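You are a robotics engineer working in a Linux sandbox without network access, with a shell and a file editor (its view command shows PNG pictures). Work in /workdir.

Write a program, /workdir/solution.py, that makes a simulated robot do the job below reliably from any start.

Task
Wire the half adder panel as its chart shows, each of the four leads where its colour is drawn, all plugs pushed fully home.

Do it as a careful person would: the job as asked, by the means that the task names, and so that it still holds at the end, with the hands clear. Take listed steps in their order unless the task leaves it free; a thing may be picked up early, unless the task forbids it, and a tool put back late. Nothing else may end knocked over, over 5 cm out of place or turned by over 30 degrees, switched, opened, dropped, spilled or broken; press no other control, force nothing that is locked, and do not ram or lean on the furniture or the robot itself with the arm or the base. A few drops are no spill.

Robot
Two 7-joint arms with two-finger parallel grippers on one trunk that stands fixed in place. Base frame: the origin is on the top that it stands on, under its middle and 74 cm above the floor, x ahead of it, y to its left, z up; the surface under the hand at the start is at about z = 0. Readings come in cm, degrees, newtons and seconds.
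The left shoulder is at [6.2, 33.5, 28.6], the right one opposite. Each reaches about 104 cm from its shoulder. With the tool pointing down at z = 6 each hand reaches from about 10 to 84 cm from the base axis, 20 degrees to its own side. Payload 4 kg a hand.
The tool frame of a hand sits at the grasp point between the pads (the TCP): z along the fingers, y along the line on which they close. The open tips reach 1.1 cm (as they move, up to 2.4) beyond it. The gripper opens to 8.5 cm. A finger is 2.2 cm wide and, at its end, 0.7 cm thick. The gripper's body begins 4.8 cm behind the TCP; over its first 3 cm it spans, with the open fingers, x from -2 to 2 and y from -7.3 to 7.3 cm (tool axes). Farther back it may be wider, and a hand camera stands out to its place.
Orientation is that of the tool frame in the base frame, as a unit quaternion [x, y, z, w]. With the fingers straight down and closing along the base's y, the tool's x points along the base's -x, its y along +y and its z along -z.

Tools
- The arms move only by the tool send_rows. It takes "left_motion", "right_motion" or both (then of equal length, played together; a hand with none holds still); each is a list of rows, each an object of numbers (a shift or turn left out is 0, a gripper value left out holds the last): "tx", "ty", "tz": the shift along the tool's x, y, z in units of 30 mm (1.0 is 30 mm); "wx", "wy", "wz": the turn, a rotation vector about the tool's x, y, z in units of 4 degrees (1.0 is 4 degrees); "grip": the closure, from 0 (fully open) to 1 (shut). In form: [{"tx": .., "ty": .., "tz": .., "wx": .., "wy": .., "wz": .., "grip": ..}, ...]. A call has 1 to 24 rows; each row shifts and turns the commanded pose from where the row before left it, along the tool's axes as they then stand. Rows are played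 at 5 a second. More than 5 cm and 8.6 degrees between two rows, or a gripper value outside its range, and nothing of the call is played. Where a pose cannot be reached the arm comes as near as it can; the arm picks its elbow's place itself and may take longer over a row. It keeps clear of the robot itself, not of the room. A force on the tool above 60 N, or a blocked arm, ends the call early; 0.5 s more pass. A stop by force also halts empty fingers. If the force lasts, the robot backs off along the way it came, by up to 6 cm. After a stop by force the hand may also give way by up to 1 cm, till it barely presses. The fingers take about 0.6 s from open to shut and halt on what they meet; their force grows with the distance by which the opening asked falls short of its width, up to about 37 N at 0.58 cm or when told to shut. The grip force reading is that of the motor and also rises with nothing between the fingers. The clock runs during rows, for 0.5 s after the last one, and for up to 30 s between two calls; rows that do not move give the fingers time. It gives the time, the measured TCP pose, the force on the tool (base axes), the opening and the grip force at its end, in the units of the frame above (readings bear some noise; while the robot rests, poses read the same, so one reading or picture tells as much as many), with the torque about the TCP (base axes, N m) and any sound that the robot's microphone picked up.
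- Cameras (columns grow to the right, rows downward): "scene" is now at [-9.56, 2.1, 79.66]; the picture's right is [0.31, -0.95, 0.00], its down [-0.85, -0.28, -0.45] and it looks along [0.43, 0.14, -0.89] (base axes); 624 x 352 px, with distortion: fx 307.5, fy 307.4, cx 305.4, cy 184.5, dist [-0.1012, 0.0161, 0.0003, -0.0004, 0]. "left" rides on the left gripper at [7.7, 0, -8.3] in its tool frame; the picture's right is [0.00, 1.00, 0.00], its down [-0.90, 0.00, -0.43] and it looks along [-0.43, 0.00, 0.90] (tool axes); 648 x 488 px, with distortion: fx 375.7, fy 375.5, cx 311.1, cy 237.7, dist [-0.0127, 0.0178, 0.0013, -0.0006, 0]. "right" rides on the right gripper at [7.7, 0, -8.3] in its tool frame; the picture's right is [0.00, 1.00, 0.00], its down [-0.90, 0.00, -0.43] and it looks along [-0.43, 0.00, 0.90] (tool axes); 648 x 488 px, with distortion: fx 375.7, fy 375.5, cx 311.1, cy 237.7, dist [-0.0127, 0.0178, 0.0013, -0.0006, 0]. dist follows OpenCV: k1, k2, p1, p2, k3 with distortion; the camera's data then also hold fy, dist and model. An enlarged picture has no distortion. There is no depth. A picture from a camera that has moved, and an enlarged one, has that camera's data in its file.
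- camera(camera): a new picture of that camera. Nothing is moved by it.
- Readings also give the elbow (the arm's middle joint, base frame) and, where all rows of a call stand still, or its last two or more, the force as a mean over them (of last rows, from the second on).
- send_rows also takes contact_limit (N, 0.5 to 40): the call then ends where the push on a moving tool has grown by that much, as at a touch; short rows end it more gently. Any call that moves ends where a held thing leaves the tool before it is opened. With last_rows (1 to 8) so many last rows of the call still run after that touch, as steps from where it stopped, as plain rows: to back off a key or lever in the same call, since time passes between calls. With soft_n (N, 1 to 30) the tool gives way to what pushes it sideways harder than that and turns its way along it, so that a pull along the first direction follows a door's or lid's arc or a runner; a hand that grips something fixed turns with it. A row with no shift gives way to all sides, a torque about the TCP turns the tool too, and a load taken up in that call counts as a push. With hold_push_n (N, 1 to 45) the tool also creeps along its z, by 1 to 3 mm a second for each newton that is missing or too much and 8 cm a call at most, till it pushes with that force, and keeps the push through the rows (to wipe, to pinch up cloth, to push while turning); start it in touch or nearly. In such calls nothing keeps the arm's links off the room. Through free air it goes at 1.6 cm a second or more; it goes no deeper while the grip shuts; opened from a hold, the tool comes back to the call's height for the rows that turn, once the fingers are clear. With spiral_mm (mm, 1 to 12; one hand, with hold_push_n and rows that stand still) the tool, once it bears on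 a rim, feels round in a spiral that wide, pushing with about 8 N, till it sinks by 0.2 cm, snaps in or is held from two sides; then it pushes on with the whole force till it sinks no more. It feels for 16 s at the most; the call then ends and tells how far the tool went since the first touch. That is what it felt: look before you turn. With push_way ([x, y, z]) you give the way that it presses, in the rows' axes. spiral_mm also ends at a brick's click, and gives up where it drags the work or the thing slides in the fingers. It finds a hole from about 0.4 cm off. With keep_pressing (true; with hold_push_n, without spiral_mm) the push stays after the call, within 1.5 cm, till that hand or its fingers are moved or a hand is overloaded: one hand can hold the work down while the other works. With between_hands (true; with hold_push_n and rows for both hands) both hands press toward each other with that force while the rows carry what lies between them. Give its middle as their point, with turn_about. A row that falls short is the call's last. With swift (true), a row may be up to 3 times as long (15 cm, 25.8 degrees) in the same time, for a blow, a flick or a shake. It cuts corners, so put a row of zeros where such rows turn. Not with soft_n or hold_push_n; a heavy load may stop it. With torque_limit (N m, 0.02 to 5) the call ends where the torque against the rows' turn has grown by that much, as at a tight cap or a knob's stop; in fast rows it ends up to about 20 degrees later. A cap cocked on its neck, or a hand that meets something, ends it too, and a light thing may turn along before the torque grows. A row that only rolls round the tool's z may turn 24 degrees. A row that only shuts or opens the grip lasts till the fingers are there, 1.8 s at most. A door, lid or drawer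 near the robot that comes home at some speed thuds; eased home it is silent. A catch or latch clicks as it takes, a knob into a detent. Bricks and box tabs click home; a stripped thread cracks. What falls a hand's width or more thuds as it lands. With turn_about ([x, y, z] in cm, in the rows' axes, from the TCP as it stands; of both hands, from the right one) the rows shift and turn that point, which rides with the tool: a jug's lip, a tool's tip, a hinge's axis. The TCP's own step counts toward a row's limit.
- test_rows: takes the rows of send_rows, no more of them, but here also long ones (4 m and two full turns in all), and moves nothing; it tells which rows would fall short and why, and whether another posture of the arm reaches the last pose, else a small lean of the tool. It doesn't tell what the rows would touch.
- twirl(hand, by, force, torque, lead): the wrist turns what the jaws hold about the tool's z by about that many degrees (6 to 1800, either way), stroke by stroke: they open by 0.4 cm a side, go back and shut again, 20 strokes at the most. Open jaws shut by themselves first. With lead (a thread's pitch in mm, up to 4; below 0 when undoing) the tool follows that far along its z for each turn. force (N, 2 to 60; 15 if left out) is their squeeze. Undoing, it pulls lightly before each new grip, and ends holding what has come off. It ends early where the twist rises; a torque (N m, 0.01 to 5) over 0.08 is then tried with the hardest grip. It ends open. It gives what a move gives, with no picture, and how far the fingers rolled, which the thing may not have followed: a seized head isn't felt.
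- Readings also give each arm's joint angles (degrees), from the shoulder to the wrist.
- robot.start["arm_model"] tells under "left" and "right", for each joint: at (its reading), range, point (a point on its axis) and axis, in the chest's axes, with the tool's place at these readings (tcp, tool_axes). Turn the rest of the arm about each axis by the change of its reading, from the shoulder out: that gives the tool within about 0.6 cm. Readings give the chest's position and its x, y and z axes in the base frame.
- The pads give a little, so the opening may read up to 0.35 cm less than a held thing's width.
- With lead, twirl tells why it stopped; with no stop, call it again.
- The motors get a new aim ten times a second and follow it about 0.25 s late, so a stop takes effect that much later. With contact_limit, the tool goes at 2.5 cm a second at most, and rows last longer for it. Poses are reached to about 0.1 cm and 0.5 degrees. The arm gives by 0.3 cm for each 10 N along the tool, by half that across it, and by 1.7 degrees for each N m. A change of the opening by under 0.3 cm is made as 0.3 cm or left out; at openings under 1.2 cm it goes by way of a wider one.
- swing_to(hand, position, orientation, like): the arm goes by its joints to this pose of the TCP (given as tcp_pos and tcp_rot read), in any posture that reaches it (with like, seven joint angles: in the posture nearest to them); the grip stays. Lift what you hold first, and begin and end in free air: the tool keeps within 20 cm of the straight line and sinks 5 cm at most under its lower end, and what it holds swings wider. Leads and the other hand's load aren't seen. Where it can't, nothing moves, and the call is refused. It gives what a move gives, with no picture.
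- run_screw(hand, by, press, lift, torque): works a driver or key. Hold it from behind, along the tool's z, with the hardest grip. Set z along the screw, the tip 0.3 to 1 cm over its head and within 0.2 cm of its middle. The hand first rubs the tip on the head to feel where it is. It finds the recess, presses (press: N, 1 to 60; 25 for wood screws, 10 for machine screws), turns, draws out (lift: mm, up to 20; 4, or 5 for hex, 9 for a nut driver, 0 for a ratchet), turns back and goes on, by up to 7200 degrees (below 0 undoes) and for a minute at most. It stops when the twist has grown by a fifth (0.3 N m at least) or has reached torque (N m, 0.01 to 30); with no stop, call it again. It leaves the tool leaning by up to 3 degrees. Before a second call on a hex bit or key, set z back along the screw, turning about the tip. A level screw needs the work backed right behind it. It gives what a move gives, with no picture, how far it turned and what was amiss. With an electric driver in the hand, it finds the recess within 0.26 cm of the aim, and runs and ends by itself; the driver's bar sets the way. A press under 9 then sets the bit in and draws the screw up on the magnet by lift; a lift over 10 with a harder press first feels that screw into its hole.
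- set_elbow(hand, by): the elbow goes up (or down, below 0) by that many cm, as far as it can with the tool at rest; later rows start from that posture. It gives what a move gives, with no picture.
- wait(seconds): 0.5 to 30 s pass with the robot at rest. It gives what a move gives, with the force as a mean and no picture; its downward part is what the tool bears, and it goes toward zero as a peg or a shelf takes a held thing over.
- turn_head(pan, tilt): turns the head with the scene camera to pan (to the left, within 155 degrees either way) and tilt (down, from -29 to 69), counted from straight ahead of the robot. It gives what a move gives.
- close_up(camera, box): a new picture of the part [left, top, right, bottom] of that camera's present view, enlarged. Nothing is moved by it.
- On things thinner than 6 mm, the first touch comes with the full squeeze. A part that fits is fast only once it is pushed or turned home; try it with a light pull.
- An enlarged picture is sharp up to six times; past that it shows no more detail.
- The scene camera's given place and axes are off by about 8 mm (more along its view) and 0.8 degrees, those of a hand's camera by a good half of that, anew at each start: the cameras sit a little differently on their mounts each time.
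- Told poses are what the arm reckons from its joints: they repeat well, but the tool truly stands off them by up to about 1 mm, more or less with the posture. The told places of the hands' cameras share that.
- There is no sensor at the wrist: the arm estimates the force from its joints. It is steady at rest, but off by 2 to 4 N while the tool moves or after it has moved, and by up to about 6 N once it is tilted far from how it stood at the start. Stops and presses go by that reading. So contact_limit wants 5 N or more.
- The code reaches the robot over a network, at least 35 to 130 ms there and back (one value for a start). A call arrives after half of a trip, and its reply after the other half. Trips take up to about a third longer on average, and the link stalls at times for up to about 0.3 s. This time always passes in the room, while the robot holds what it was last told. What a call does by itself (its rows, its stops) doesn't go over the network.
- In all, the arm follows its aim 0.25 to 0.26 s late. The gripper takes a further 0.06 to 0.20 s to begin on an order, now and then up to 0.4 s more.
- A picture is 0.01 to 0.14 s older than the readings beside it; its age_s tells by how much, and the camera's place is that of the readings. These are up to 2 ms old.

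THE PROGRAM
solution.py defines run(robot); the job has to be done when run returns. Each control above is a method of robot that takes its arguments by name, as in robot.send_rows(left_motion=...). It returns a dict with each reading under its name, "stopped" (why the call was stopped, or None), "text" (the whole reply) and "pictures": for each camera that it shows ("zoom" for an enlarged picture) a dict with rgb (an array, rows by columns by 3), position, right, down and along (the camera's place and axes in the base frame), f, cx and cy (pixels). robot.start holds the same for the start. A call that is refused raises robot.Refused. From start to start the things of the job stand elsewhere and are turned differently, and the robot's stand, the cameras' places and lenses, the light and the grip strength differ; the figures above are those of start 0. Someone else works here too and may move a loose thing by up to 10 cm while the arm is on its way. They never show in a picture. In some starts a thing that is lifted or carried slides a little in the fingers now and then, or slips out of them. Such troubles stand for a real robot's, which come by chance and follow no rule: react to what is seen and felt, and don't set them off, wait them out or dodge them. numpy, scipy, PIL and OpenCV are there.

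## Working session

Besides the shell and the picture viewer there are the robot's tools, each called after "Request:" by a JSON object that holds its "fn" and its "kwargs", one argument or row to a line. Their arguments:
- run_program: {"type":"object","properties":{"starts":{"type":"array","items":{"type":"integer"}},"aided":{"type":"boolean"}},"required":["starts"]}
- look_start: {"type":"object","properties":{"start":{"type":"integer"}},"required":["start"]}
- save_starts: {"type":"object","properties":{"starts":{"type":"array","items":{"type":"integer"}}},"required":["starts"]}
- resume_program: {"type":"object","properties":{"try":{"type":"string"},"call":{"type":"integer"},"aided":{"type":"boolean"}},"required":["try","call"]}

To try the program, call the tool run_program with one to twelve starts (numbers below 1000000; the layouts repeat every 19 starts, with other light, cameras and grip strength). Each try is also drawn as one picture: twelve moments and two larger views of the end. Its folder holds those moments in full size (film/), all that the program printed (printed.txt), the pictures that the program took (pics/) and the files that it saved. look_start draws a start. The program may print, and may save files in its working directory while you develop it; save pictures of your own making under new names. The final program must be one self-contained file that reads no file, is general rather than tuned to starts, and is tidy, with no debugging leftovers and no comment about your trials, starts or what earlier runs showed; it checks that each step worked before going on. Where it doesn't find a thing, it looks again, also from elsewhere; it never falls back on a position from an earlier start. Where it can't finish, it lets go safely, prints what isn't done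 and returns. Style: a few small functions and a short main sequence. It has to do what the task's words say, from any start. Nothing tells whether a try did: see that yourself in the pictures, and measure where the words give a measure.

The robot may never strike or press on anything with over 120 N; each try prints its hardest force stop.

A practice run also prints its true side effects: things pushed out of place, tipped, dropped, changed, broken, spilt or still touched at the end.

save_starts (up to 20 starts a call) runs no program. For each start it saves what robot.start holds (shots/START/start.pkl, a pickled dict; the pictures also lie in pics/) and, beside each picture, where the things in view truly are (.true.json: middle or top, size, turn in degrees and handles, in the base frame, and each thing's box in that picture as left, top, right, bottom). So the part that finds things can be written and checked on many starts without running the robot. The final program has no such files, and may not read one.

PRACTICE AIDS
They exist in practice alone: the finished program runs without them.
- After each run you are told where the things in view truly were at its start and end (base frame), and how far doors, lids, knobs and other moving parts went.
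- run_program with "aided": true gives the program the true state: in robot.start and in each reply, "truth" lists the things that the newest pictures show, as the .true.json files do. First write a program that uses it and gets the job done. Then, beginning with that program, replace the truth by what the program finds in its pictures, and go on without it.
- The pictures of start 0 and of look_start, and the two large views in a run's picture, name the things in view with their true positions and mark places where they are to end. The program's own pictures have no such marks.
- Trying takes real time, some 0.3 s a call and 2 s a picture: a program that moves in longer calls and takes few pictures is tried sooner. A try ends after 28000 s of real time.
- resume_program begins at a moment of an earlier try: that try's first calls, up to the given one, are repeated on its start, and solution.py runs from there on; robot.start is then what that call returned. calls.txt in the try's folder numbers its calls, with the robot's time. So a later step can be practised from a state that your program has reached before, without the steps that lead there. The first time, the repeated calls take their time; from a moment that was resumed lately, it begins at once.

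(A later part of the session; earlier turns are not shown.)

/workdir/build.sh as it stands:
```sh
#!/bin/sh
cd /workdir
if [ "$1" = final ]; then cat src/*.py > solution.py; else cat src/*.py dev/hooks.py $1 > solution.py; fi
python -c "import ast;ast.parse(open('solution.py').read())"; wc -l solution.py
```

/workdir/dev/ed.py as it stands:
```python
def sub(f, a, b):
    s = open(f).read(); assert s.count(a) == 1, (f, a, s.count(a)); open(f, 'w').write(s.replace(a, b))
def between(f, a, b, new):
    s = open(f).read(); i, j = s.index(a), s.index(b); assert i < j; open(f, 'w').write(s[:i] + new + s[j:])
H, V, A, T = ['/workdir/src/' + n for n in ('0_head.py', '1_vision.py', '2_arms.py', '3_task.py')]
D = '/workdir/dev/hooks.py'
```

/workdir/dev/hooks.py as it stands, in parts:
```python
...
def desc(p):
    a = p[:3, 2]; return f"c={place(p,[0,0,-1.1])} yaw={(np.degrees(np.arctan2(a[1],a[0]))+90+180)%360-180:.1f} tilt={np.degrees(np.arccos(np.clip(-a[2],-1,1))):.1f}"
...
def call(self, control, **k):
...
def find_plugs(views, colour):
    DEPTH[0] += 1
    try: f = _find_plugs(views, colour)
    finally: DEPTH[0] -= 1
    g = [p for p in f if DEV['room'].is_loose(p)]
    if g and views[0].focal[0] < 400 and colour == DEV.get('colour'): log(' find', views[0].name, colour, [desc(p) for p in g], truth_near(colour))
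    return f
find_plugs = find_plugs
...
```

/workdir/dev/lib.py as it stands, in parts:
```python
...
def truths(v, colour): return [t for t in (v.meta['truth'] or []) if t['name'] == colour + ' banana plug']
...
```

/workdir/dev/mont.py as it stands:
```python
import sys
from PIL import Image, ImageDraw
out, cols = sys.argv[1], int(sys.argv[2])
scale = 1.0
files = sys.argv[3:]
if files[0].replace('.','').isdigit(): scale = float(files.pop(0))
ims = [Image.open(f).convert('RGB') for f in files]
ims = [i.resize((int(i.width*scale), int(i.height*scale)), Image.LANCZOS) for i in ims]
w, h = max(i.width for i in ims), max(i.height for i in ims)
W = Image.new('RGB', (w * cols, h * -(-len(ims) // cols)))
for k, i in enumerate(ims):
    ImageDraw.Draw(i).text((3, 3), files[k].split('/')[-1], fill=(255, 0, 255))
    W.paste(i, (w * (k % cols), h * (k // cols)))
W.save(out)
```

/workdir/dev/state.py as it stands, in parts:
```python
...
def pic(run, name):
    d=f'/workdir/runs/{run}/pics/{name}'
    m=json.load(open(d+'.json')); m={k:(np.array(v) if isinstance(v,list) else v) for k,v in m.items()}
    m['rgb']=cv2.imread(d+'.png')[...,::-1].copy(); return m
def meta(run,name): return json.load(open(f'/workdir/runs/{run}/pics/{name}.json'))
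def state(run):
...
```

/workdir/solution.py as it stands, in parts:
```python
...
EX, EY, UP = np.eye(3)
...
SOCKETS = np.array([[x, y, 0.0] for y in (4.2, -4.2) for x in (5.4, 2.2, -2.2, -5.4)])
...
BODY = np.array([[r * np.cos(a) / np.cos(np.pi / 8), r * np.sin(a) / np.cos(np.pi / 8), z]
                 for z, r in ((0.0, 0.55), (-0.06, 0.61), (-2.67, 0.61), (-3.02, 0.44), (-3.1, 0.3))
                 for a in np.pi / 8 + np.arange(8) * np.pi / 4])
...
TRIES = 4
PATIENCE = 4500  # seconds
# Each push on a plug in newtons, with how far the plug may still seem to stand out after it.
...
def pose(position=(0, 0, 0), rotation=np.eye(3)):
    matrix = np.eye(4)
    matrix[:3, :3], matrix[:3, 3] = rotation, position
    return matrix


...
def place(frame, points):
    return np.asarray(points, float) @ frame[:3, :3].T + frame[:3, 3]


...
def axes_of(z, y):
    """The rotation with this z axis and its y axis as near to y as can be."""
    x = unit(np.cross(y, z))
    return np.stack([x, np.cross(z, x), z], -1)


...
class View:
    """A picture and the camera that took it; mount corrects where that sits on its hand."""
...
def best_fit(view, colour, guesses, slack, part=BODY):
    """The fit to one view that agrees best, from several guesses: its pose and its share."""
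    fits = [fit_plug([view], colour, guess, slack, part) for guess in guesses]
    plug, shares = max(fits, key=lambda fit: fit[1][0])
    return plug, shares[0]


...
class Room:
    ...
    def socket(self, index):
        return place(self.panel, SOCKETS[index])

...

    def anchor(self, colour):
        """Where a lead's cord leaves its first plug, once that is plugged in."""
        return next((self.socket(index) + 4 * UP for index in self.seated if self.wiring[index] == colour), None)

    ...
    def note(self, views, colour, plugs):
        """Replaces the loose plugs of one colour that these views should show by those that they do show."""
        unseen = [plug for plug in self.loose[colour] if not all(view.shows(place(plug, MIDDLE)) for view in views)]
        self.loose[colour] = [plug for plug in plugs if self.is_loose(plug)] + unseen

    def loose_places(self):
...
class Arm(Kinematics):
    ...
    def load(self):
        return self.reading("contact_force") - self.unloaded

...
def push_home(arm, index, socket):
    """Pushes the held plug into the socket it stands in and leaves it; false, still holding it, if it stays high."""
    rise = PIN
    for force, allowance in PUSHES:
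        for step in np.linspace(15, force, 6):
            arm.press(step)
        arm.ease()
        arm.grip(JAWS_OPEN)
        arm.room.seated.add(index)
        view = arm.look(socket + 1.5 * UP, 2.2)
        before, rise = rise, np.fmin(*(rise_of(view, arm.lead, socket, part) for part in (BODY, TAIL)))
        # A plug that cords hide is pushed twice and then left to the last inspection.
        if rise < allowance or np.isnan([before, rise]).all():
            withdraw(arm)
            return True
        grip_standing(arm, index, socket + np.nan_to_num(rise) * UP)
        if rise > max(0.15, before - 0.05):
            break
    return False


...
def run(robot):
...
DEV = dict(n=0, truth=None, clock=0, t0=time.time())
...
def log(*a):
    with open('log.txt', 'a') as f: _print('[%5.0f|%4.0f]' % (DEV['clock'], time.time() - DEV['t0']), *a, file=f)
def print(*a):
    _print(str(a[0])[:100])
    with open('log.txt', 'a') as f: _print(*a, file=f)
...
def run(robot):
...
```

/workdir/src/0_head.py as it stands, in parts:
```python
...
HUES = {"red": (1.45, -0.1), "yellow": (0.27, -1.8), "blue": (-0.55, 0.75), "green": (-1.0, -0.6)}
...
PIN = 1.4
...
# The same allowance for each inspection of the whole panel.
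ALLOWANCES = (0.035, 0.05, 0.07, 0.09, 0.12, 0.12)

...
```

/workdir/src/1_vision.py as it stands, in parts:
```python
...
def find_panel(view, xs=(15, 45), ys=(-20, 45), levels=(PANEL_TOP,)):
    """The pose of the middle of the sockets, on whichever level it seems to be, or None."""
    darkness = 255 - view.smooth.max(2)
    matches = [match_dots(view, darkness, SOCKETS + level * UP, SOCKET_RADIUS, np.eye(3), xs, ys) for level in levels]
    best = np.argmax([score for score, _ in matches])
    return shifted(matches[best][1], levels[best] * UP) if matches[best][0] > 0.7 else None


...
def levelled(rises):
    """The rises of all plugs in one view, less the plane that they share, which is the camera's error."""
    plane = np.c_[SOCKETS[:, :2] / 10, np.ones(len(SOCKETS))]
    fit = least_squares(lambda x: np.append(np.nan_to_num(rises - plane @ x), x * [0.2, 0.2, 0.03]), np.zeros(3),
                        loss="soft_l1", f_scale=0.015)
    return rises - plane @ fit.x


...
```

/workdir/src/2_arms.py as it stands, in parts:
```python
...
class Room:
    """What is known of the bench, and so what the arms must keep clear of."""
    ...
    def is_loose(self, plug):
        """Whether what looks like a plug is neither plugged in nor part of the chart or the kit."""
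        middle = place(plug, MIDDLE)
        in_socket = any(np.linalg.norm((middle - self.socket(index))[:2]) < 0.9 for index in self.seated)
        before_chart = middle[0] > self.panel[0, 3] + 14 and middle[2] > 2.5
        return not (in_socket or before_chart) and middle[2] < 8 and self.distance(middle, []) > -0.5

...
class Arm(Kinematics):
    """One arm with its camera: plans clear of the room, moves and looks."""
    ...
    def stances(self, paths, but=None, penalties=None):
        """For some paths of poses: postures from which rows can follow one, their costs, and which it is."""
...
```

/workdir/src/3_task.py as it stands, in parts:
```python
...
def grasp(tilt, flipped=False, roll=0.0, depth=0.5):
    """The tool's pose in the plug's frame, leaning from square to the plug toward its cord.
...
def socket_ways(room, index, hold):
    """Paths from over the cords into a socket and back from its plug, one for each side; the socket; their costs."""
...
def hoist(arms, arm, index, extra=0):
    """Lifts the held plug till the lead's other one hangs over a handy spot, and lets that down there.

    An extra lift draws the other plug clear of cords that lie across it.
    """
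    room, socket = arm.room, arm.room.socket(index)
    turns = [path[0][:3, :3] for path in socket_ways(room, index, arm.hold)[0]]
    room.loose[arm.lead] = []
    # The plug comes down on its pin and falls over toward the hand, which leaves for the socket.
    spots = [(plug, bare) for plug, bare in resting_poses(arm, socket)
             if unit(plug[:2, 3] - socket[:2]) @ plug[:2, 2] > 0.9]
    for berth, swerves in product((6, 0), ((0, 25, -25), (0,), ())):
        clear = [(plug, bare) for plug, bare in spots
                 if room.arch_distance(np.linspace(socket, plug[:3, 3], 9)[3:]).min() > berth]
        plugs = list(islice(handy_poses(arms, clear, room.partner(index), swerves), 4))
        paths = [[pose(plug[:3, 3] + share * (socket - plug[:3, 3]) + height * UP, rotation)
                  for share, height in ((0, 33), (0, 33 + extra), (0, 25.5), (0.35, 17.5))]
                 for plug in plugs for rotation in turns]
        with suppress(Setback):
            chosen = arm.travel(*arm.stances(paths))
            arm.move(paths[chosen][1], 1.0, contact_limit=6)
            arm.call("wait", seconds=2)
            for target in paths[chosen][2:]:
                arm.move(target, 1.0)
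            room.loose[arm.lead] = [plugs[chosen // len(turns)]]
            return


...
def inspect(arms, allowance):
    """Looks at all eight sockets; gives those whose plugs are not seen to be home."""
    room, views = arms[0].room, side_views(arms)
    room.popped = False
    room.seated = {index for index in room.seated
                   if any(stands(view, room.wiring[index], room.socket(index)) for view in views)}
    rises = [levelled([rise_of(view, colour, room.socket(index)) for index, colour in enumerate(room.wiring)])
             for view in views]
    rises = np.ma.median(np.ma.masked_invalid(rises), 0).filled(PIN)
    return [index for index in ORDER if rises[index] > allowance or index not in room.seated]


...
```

```bash
cd /workdir; grep -E "snap|plugs|hoist|STOP|TEXT|plug_in|^[A-Z]" runs/049_start88/log.txt | cut -c1-220; P=runs/049_start88; python dev/mont.py /tmp/m.png 3 0.7 $(ls $P/s?.png $P/s??.png 2>/dev/null)
```

```text
[ 1167|  39]   TEXT heard: pop pop
[ 1167|  40]  snap s1 tcp [34.24 15.18 14.28] F [-1.2  1.6 -1.5]  TRUE [34.7, 17.1, 11.4] -58.0 3; [32.7, 22.5, 1.0] 35.0 70
[ 1167|  40] hoist NOTE 13
[ 1184|  65]  snap s2 tcp [34.68 32.96 46.65] F [ 0.5  0.9 -4.3]  TRUE [35.6, 34.7, 43.7] -73.0 3; [34.7, 25.4, 16.8] 20.0 20
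[ 1192|  75]  snap s3 tcp [34.63 32.88 26.19] F [ 1.  -0.2 -0.1]  TRUE [35.6, 34.6, 23.3] -74.0 3; [41.4, 36.8, 1.1] 6.0 67
[ 1195|  78]  snap s4 tcp [34.56 27.49 19.06] F [-0.9  1.5 -2.5]  TRUE [35.5, 29.2, 16.1] -74.0 3; [41.5, 36.5, 0.6] 24.0 90
[ 1195|  78]  hoisted ['c=[34.55 31.89  0.6 ] yaw=-180.0 tilt=90.0']
[ 1228| 126]   TEXT heard: snap snap
[ 1256| 162]  snap s9 tcp [33.17 12.   19.91] F [ 0.3  2.7 -1. ]  TRUE [34.7, 17.2, 4.5] -59.0 1; [40.8, 36.2, 0.6] 20.0 90
[ 1256| 162] plug_in ======== yellow 6 cpu 13
[ 1373| 292]   TEXT heard: snap snap
[ 1397| 326]  snap s10 tcp [25.55  9.99 20.04] F [ 1.   1.  -0.2]  TRUE [34.7, 17.2, 4.5] -59.0 0; [30.3, 8.8, 4.5] 30.0 1
```

View /tmp/m.png

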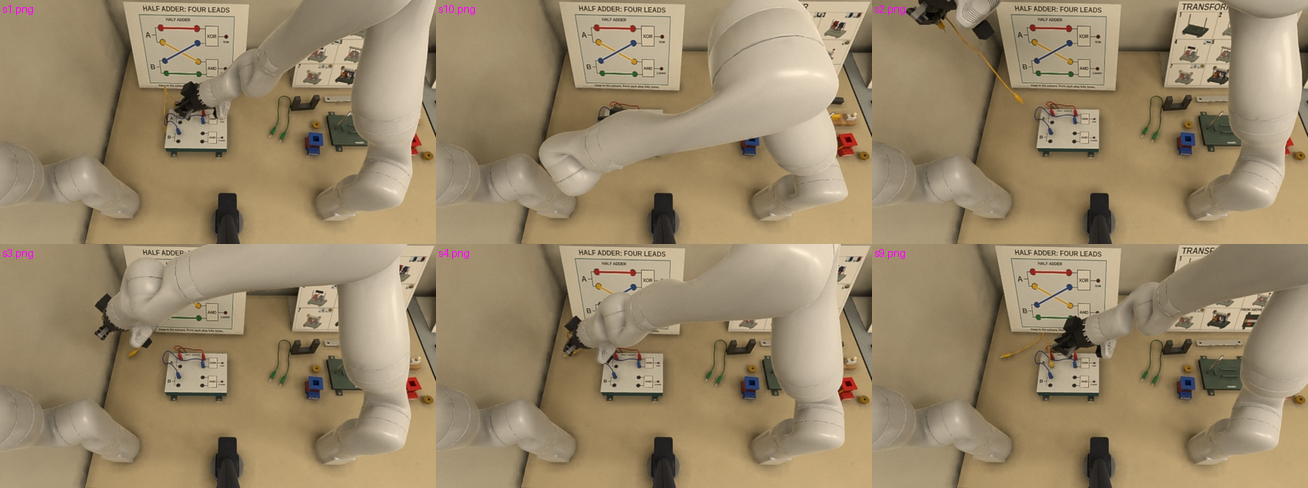

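```bash
cd /workdir && cp solution_v10_final.py.txt solution.py && cat > dev/insp2.py <<'E'
exec(open('/workdir/dev/state.py').read().split("if __name__")[0])
import re, warnings; warnings.simplefilter('ignore')
wiring='red yellow blue green red blue yellow green'.split()
def measure(view, colour, socket):
    facing = axes_of(-UP, np.cross(socket - view.eye, UP))
    guesses = [pose(socket + rise * UP, facing) for rise in (0, 0.3, 0.6)]
    plug, share = best_fit(view, colour, guesses, (0.02, 0.1, 0.5, 1.5, 1, 1, 0.03), BODY)
    return plug[2, 3] - socket[2], share
def allof(v, panel): return np.array([measure(v,c,place(panel,SOCKETS[i])) for i,c in enumerate(wiring)])
def final(run):
    S=state(run); fl=meta(run,'000_left')['f']; out=[]
    ins=[n for n in S['names'] if 'zoom' in n and abs(meta(run,n)['f']/fl/2.4-1)<0.025 and meta(run,n)['position'][2]>20]
    for k in range(0,len(ins)-2,3):
        c={side: allof(View(pic(run,ins[k]),S[side][1],mount=S[side][0]),S['panel']) for side in ('left','right')}
        side=max(c,key=lambda s:c[s][:,1].sum())
        R=[c[side]]+[allof(View(pic(run,n),S[side][1],mount=S[side][0]),S['panel']) for n in ins[k+1:k+3]]
        out.append((run,ins[k],np.array(R),None))
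    return out
def dev(run):
    out=[]; txt=open(f'/workdir/runs/{run}/log.txt').read()
    for n in re.findall(r'rises v(\d+)',txt):
        n=int(n); vs=[load(run,k) for k in (n-2,n-1,n)]; panel=vs[0].meta['panel']
        true=[]
        for i,c in enumerate(wiring):
            t=[t['centre'][2]-4.5 for v in vs for t in truths(v,c) if np.linalg.norm((np.array(t['centre'])-place(panel,SOCKETS[i]))[:2])<1]
            true.append(t[0] if t else np.nan)
        out.append((run,n,np.array([allof(v,panel) for v in vs]),np.array(true)))
    return out
def go(run):
    try: return final(run) if run.startswith('046') else dev(run)
    except Exception as e: print(run,e); return []
from multiprocessing import Pool
runs=[f'046_start{n}' for n in range(88,100)]+[os.path.basename(d) for d in sorted(glob.glob('/workdir/runs/04[0-5]_*')) if os.path.exists(d+'/log.txt') and 'rises v' in open(d+'/log.txt').read()]
print(runs)
with Pool(2) as p: res=sum(p.map(go,runs,1),[])
pickle.dump(res,open('/workdir/dev/insp2.pkl','wb')); print(len(res))
E
time OMP_NUM_THREADS=1 OPENBLAS_NUM_THREADS=1 timeout 550 python dev/insp2.py
```

```text
['046_start88', '046_start89', '046_start90', '046_start91', '046_start92', '046_start93', '046_start94', '046_start95', '046_start96', '046_start97', '046_start98', '046_start99', '040_start17', '041_start17', '041_start21', '041_start44', '041_start46', '041_start48', '041_start49', '041_start50', '041_start52', '041_start53', '041_start54', '041_start55', '041_start56', '044_start21', '044_start40', '044_start56', '044_start75', '045_start21']
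47
real	4m29.675s
user	8m11.997s
sys	0m3.271s
```

```bash
cd /workdir && cat > /tmp/an.py <<'E'
exec(open('/workdir/dev/lib.py').read())
import warnings; warnings.simplefilter('ignore')
res=pickle.load(open('/workdir/dev/insp2.pkl','rb'))
rows=[]
for run,n,R,true in res:
    r,s=R[...,0].copy(),R[...,1]
    r[(s<0.35)|(r<-0.3)]=np.nan
    L=np.array([levelled(x) for x in r]); med=np.nanmedian(L,0)
    for i in range(8):
        for k in range(3):
            if np.isfinite(L[k,i]): rows.append((s[k,i],L[k,i]))
        if med[i]>0.033 and np.isfinite(med[i]):
            print(run,n,i,'med %.3f'%med[i],L[:,i].round(2),s[:,i].round(2),None if true is None else round(true[i],1))
        elif true is not None and true[i]>0.05: print('   MISSED',run,n,i,'med %.3f'%med[i],L[:,i].round(2),s[:,i].round(2),round(true[i],1))
rows=np.array(rows)
for a in np.arange(0.35,1,0.08):
    m=(rows[:,0]>=a)&(rows[:,0]<a+0.08)
    if m.any(): print('%.2f n %d  med|e| %.3f  p90 %.3f  frac>0.1 %.2f'%(a,m.sum(),np.median(abs(rows[m,1])),np.percentile(abs(rows[m,1]),90),np.mean(abs(rows[m,1])>0.1)))
E
python /tmp/an.py
```

```text
046_start89 795_zoom 2 med 0.170 [0.14 0.17 0.18] [0.9  0.89 0.88] None
046_start93 957_zoom 0 med 0.042 [0.06 0.   0.04] [0.62 0.39 0.64] None
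046_start93 957_zoom 1 med 0.048 [-0.22  0.34  0.05] [0.4  0.57 0.55] None
046_start94 1015_zoom 0 med 0.059 [ 0.06  0.12 -0.03] [0.72 0.71 0.68] None
046_start94 1015_zoom 1 med 0.221 [0.35 0.22 0.01] [0.68 0.58 0.89] None
046_start94 1075_zoom 2 med 0.098 [ 0.26  0.1  -0.02] [0.65 0.78 0.91] None
046_start95 888_zoom 6 med 0.058 [0.07 0.06 0.04] [0.9  0.65 0.9 ] None
046_start97 914_zoom 2 med 0.492 [0.02 0.49 0.55] [0.65 0.55 0.48] None
046_start97 947_zoom 2 med 0.049 [0.05 0.08 0.01] [0.65 0.53 0.69] None
046_start99 836_zoom 0 med 0.046 [0.09 0.05 0.04] [0.6  0.62 0.68] None
   MISSED 040_start17 3 0 med 0.002 [0. 0. 0.] [0.81 0.78 0.78] 0.1
041_start46 171 2 med 0.046 [-0.    0.05  0.05] [0.66 0.59 0.55] 0.0
041_start48 167 6 med 0.087 [0.07 0.09 0.09] [0.7  0.72 0.84] 0.0
041_start48 171 1 med 0.294 [0.35 0.17 0.29] [0.61 0.69 0.62] 0.0
041_start52 156 6 med 0.035 [0.04 0.05 0.  ] [0.85 0.59 0.85] 0.0
041_start56 292 1 med 0.098 [0.09 0.1  0.1 ] [0.85 0.91 0.88] 0.2
041_start56 367 4 med 0.058 [0.05 0.06 0.06] [0.88 0.71 0.66] 0.0
044_start21 367 6 med 0.034 [0.03 0.02 0.04] [0.86 0.73 0.89] 0.0
   MISSED 044_start56 357 2 med 0.002 [-0.01  0.01  0.  ] [0.66 0.61 0.69] 0.1
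044_start56 357 7 med 0.038 [0.03 0.63 0.04] [0.77 0.5  0.51] 0.0
044_start75 184 3 med 0.038 [0.04 0.04 0.01] [0.65 0.9  0.63] 0.0
045_start21 59 1 med 0.037 [ 0.34 -0.01  0.04] [0.6  0.66 0.69] 0.0
0.35 n 8  med|e| 0.008  p90 0.291  frac>0.1 0.25
0.43 n 29  med|e| 0.012  p90 0.115  frac>0.1 0.10
0.51 n 120  med|e| 0.010  p90 0.049  frac>0.1 0.06
0.59 n 173  med|e| 0.013  p90 0.048  frac>0.1 0.05
0.67 n 178  med|e| 0.010  p90 0.031  frac>0.1 0.02
0.75 n 197  med|e| 0.008  p90 0.025  frac>0.1 0.00
0.83 n 303  med|e| 0.009  p90 0.034  frac>0.1 0.01
0.91 n 13  med|e| 0.007  p90 0.024  frac>0.1 0.00
```

```bash
cd /workdir && python - <<'E'
exec(open('dev/ed.py').read())
sub(T, '''    rises = np.ma.median(np.ma.masked_invalid(rises), 0).filled(PIN)
''', '''    # A cord across a plug makes it seem high, so the lowest credible reading counts.
    rises = np.where(np.array(rises) > -0.12, rises, PIN).min(0)
''')
sub(H, 'ALLOWANCES = (0.035, 0.05, 0.07, 0.09, 0.12, 0.12)', 'ALLOWANCES = (0.03, 0.045, 0.06, 0.08, 0.11, 0.11)')
sub(T, 'arm.call("wait", seconds=2)\n            for target', 'arm.call("wait", seconds=2 + extra)\n            for target')
E
for n in 94 96 97 89; do echo == $n; cat runs/046_start$n/printed.txt; done; awk '{d=$2-p; if (d>22) print prev, "->", $0; p=$2; prev=$0}' runs/046_start94/calls.txt; ls runs/046_start94/pics | grep png | sort -n | tr '\n' ' ' | sed 's/.png//g; s/_zoom/z/g; s/_right/R/g; s/_left/L/g'
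```

```text
== 94
B upper: the right arm has no clear way
B upper: the right arm has no clear way
B upper: the right arm has no clear way
B upper: the right arm has no clear way
All eight plugs are home.
== 96
AND upper: the plug did not come up with the hand
AND upper: the plug did not come up with the hand
B lower: the plug did not come up with the hand
All eight plugs are home.
== 97
AND upper: the right arm was stopped: stopped (right hand): the held thing left the tool; the commanded pose is now the measured one
All eight plugs are home.
== 89
AND upper: the plug has slipped from the fingers
XOR lower: the fingers did not close on a plug in the socket
All eight plugs are home.
269 420.8 s send_rows -> 270 450.3 s swing_to
665 1111.1 s send_rows -> 666 1142.9 s swing_to
000L 000R 000_scene 001_scene 012_scene 017z 020z 028z 031z 039z 042z 052z 056z 062z 066z 076z 079z 084R 087R 091R 095z 098z 102z 109z 113z 116z 127z 129z 133z 136z 139z 145z 163z 175R 178R 181R 185z 188z 191z 198z 201z 205z 217z 219z 222z 225z 239z 244z 264z 274R 277R 280R 283z 286z 289z 298z 301z 304z 319L 323L 326L 329z 332z 335z 338z 341z 344z 349z 352z 355z 374z 377z 380z 383z 393z 398z 411z 421L 424L 427L 430z 433z 436z 442z 446z 449z 463z 465z 468z 471z 474z 479z 492z 501L 504L 507L 511z 514z 517z 545z 548z 551z 564z 566z 569z 572z 575z 581z 599z 610R 614R 617R 620z 623z 626z 649z 651z 654z 657z 660z 665z 683z 694R 697R 700R 703z 706z 709z 722z 725z 728z 745L 748L 751L 754z 757z 760z 764z 767z 771z 783z 785z 788z 791z 794z 799z 812z 818L 821L 824L 827z 830z 833z 840z 843z 846z 861z 863z 866z 869z 872z 877z 889z 897L 900L 903L 906z 909z 912z 923z 926z 929z 944z 949z 951z 954z 957z 967z 972z 976z 981z 985z 990z 1008z 1015z 1018z 1021z 1042z 1069z 1075z 1078z 1081z 1093z 1096z 1099z 
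```

View /workdir/runs/046_start94/film.png

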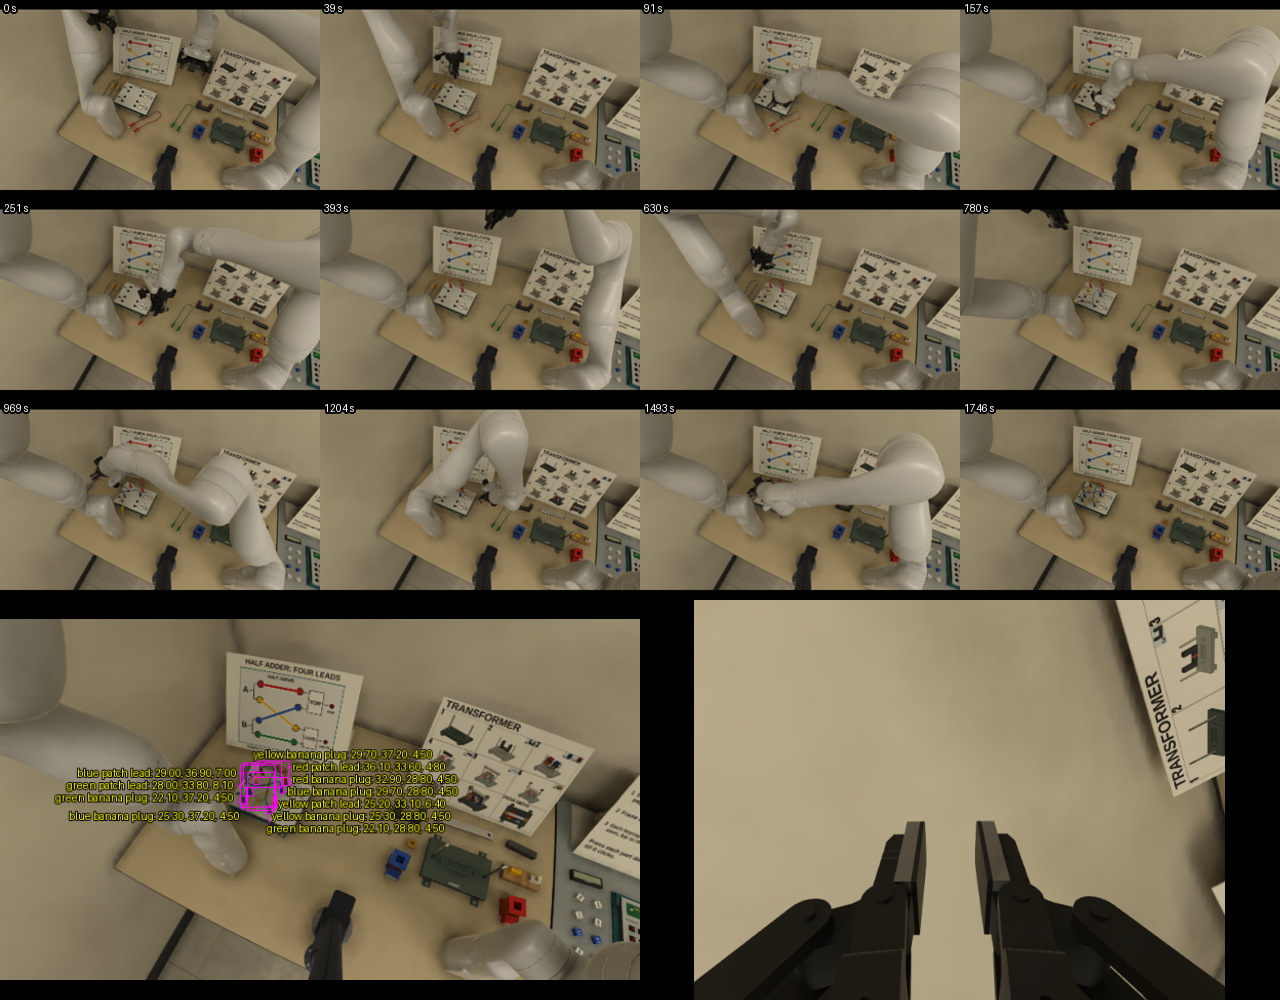

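```bash
cd /workdir && ls shots | tr '\n' ' '; cat > dev/reach8.py <<'E'
exec(open('/workdir/dev/lib.py').read())
import types
def go(n):
    start=pickle.load(open(f'/workdir/shots/{n}/start.pkl','rb')); readings=dict(start); room=Room()
    fake=types.SimpleNamespace(start=start)
    arms=[Arm(fake,s,readings,room) for s in ('left','right')]; arms[0].other,arms[1].other=arms[1],arms[0]
    p=start['pictures']['scene']; room.panel=find_panel(View(p))
    if room.panel is None: return f'{n} no panel'
    T=json.load(open(f'/workdir/shots/{n}/pics/000_scene.true.json')); T=T if isinstance(T,list) else T.get('things',T)
    room.panel=pose(room.panel[:3,3]+[1.0,0,0])
    c=[t for t in T if 'half adder chart' in t['name']]
    room.chart=pose([c[0]['centre'][0]-7-room.panel[0,3],c[0]['centre'][1]-room.panel[1,3],0]) if c else pose([22,0,0])
    room.wiring='red yellow blue green red blue yellow green'.split(); room.seated=set(range(8))
    out=f'{n:3d} panel {room.panel[:2,3].round(0)} '
    for i in range(8):
        cnt=[len(a.stances(*socket_ways(room,i,grasp(45)))[0]) for a in arms]
        out+=f' {cnt[0]}/{cnt[1]}'
        if sum(cnt)<8: out+='('+' '.join(f'{t}:'+'/'.join(str(len(a.stances(*socket_ways(room,i,grasp(t)))[0])) for a in arms) for t in (55,65))+')'
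    return out
from multiprocessing import Pool
with Pool(2) as p:
    for o in p.map(go,range(19),1): print(o)
E
time OMP_NUM_THREADS=1 OPENBLAS_NUM_THREADS=1 timeout 400 python dev/reach8.py
```

```text
0 1 10 11 12 13 14 15 16 17 18 19 2 20 21 23 25 26 29 3 31 32 34 37 4 5 6 7 8 88 9 93 97   0 panel [34. 13.]  125/219 93/133 104/143 112/223 131/208 106/116 111/166 103/102
  1 panel [33. 14.]  92/155 83/129 107/143 103/222 106/153 93/122 111/134 92/70
  2 panel [34. 27.]  135/208 78/106 117/152 80/127 191/208 89/99 149/133 109/179
  3 panel [33. 14.]  114/193 83/129 108/144 101/222 121/187 91/120 116/160 91/70
  4 panel [33. 15.]  92/155 83/128 93/143 98/224 109/152 92/120 103/136 98/129
  5 panel [36. 13.]  114/201 88/140 107/144 108/223 141/212 100/149 121/162 127/174
  6 panel [33. 12.]  90/154 82/134 108/137 107/170 97/150 92/104 108/136 90/72
  7 panel [32. 14.]  156/231 94/127 107/139 101/218 143/224 105/123 116/165 85/55
  8 panel [24. 14.]  176/210 82/104 121/146 69/92 170/197 65/12 126/100 60/68
  9 panel [33. 13.]  128/211 92/135 105/143 106/219 125/204 102/111 112/163 94/69
 10 panel [35. 12.]  101/193 87/139 106/144 106/230 132/190 103/127 113/147 123/177
 11 panel [34. 13.]  110/190 83/132 104/143 107/222 113/178 96/124 111/149 104/96
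 12 panel [33. 14.]  134/223 93/131 105/142 104/220 129/214 103/120 112/163 93/68
 13 panel [32. 13.]  110/188 79/124 111/140 102/212 115/185 90/105 115/144 85/54
 14 panel [35. 13.]  106/195 87/139 105/143 107/229 122/189 99/130 120/157 109/144
 15 panel [34. 22.]  137/193 81/94 116/137 92/161 173/197 92/129 137/143 111/227
 16 panel [33. 13.]  90/156 83/133 91/143 110/204 100/151 94/109 100/135 94/60
 17 panel [35. 13.]  114/209 95/139 107/143 108/231 137/209 107/127 120/162 111/148
 18 panel [28. 34.]  121/154 29/93 108/130 32/72 167/197 70/87 165/126 92/100
real	1m44.771s
user	3m0.734s
sys	0m3.351s
```

```bash
cd /workdir && cat > /tmp/ph.py <<'E'
exec(open('/workdir/dev/state.py').read().split("if __name__")[0])
for run,wide in (('046_start94',['897_left','900_left','903_left']),('046_start94',['818_left','821_left','824_left'])):
    S=state(run); room=Room(); room.panel,room.chart,room.wiring=S['panel'],S['chart'],S['wiring']; room.seated=set(range(8))-{3}
    vs=[View(pic(run,n),S['left'][1],mount=S['left'][0]) for n in wide]
    print(wide,[room.socket(i)[:2].round(1) for i in range(8)])
    for c in HUES:
        for p in find_plugs(vs,c): print('  ',c,desc(p),'LOOSE' if room.is_loose(p) else '')
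E
python /tmp/ph.py
```

```text
['897_left', '900_left', '903_left'] [array([33. , 37.2]), array([29.8, 37.2]), array([25.4, 37.2]), array([22.2, 37.2]), array([33. , 28.8]), array([29.8, 28.8]), array([25.4, 28.8]), array([22.2, 28.8])]
   red c=[32.8  28.52  4.47] yaw=-28.9 tilt=10.6 
   red c=[32.93 37.01  4.27] yaw=-8.4 tilt=6.7 
   yellow c=[25.32 28.69  3.99] yaw=-5.1 tilt=7.1 
   blue c=[29.68 28.65  4.1 ] yaw=-17.6 tilt=8.2 
   blue c=[25.16 35.74  6.13] yaw=-4.7 tilt=104.3 LOOSE
   green c=[35.22 14.72  0.59] yaw=17.3 tilt=90.2 LOOSE
   green c=[47.1  32.4   5.32] yaw=-22.5 tilt=117.4 
   green c=[45.15 44.34  5.91] yaw=-25.9 tilt=100.7 
['818_left', '821_left', '824_left'] [array([33. , 37.2]), array([29.8, 37.2]), array([25.4, 37.2]), array([22.2, 37.2]), array([33. , 28.8]), array([29.8, 28.8]), array([25.4, 28.8]), array([22.2, 28.8])]
   red c=[32.94 37.35  3.7 ] yaw=-19.2 tilt=7.0 
   red c=[32.91 28.82  3.88] yaw=-26.3 tilt=9.4 
   yellow c=[25.31 28.78  3.87] yaw=-17.7 tilt=6.5 
   blue c=[29.67 28.69  4.03] yaw=-41.0 tilt=8.0 
   blue c=[25.13 35.85  6.06] yaw=-5.6 tilt=106.9 LOOSE
   green c=[47.49 32.85  4.82] yaw=-26.7 tilt=111.6 
   green c=[45.37 44.91  5.44] yaw=-24.8 tilt=101.2 
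   green c=[20.94  4.13  0.57] yaw=-99.5 tilt=89.6 LOOSE
   green c=[20.1   0.18  0.64] yaw=-98.2 tilt=89.4 LOOSE
```

```bash
cd /workdir && python - <<'E'
exec(open('dev/ed.py').read())
sub(A, '''    def anchor(self, colour):
''', '''    def is_wired(self, colour):
        return sum(self.wiring[index] == colour for index in self.seated) == 2

    def seat(self, index):
        """Notes a plug as plugged in. A lead that is plugged in at both ends has no loose plug."""
        self.seated.add(index)
        if self.is_wired(self.wiring[index]):
            self.loose[self.wiring[index]] = []

    def anchor(self, colour):
''')
sub(A, '''        self.loose[colour] = [plug for plug in plugs if self.is_loose(plug)] + unseen
''', '''        if not self.is_wired(colour):
            self.loose[colour] = [plug for plug in plugs if self.is_loose(plug)] + unseen
''')
sub(T, 'arm.room.seated.add(index)', 'arm.room.seat(index)')
sub(H, 'PATIENCE = 4500', 'PATIENCE = 6000')
E
./build.sh final && diff solution_v10_final.py.txt solution.py; awk 'length>120' solution.py | wc -l; python -m pyflakes solution.py 2>&1 | head
python - <<'E'
exec(open('/workdir/solution.py').read())
import pickle, warnings
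warnings.simplefilter('error')
res=pickle.load(open('/workdir/dev/insp2.pkl','rb'))
for run_,n,R,true in res:
    r,s=R[...,0].copy(),R[...,1]
    r[(s<0.35)|(r<-0.3)]=np.nan
    rises=[levelled(x) for x in r]
    rises = np.where(np.array(rises) > -0.12, rises, PIN).min(0)
    f=[(i,round(rises[i],3)) for i in range(8) if 0.03<rises[i]<PIN]
    if f: print(run_,n,f, int((rises==PIN).sum()))
E
```

```text
1497 solution.py
79c79
< PATIENCE = 4500  # seconds
---
> PATIENCE = 6000  # seconds
83c83
< ALLOWANCES = (0.035, 0.05, 0.07, 0.09, 0.12, 0.12)
---
> ALLOWANCES = (0.03, 0.045, 0.06, 0.08, 0.11, 0.11)
483a484,492
>     def is_wired(self, colour):
>         return sum(self.wiring[index] == colour for index in self.seated) == 2
> 
>     def seat(self, index):
>         """Notes a plug as plugged in. A lead that is plugged in at both ends has no loose plug."""
>         self.seated.add(index)
>         if self.is_wired(self.wiring[index]):
>             self.loose[self.wiring[index]] = []
> 
507c516,517
<         self.loose[colour] = [plug for plug in plugs if self.is_loose(plug)] + unseen
---
>         if not self.is_wired(colour):
>             self.loose[colour] = [plug for plug in plugs if self.is_loose(plug)] + unseen
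1141,1142c1151,1155
< def hoist(arms, arm, index):
<     """Lifts the held plug till the lead's other one hangs over a handy spot, and lets that down there."""
---
> def hoist(arms, arm, index, extra=0):
>     """Lifts the held plug till the lead's other one hangs over a handy spot, and lets that down there.
> 
>     An extra lift draws the other plug clear of cords that lie across it.
>     """
1154c1167,1168
<                   for share, height in ((0, 33), (0, 25.5), (0.35, 17.5))] for plug in plugs for rotation in turns]
---
>                   for share, height in ((0, 33), (0, 33 + extra), (0, 25.5), (0.35, 17.5))]
>                  for plug in plugs for rotation in turns]
1157,1158c1171,1173
<             arm.call("wait", seconds=2)
<             for target in paths[chosen][1:]:
---
>             arm.move(paths[chosen][1], 1.0, contact_limit=6)
>             arm.call("wait", seconds=2 + extra)
>             for target in paths[chosen][2:]:
1207c1222
<             hoist(arms, arm, partner)
---
>             hoist(arms, arm, partner, 13)
1327c1342
<         arm.room.seated.add(index)
---
>         arm.room.seat(index)
1430c1445,1446
<     rises = np.ma.median(np.ma.masked_invalid(rises), 0).filled(PIN)
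---
>     # A cord across a plug makes it seem high, so the lowest credible reading counts.
>     rises = np.where(np.array(rises) > -0.12, rises, PIN).min(0)
0
python3.13: No module named pyflakes
046_start89 795_zoom [(2, np.float64(0.138))] 4
046_start93 957_zoom [(1, np.float64(0.048))] 0
046_start95 888_zoom [(6, np.float64(0.038))] 0
046_start99 836_zoom [(0, np.float64(0.036))] 0
041_start48 167 [(6, np.float64(0.069))] 0
041_start48 171 [(1, np.float64(0.169))] 0
041_start56 292 [(1, np.float64(0.093))] 1
041_start56 367 [(4, np.float64(0.052))] 1Exception ignored in: <_io.FileIO name='/workdir/dev/insp2.pkl' mode='rb' closefd=True>
Traceback (most recent call last):
  File "<stdin>", line 4, in <module>
ResourceWarning: unclosed file <_io.BufferedReader name='/workdir/dev/insp2.pkl'>
```

```bash
cd /workdir && cp -r src src_v11 && cp solution.py solution_v11_final.py.txt && grep -c "DEV\|pickle\|open(" solution.py
```

```text
0
```

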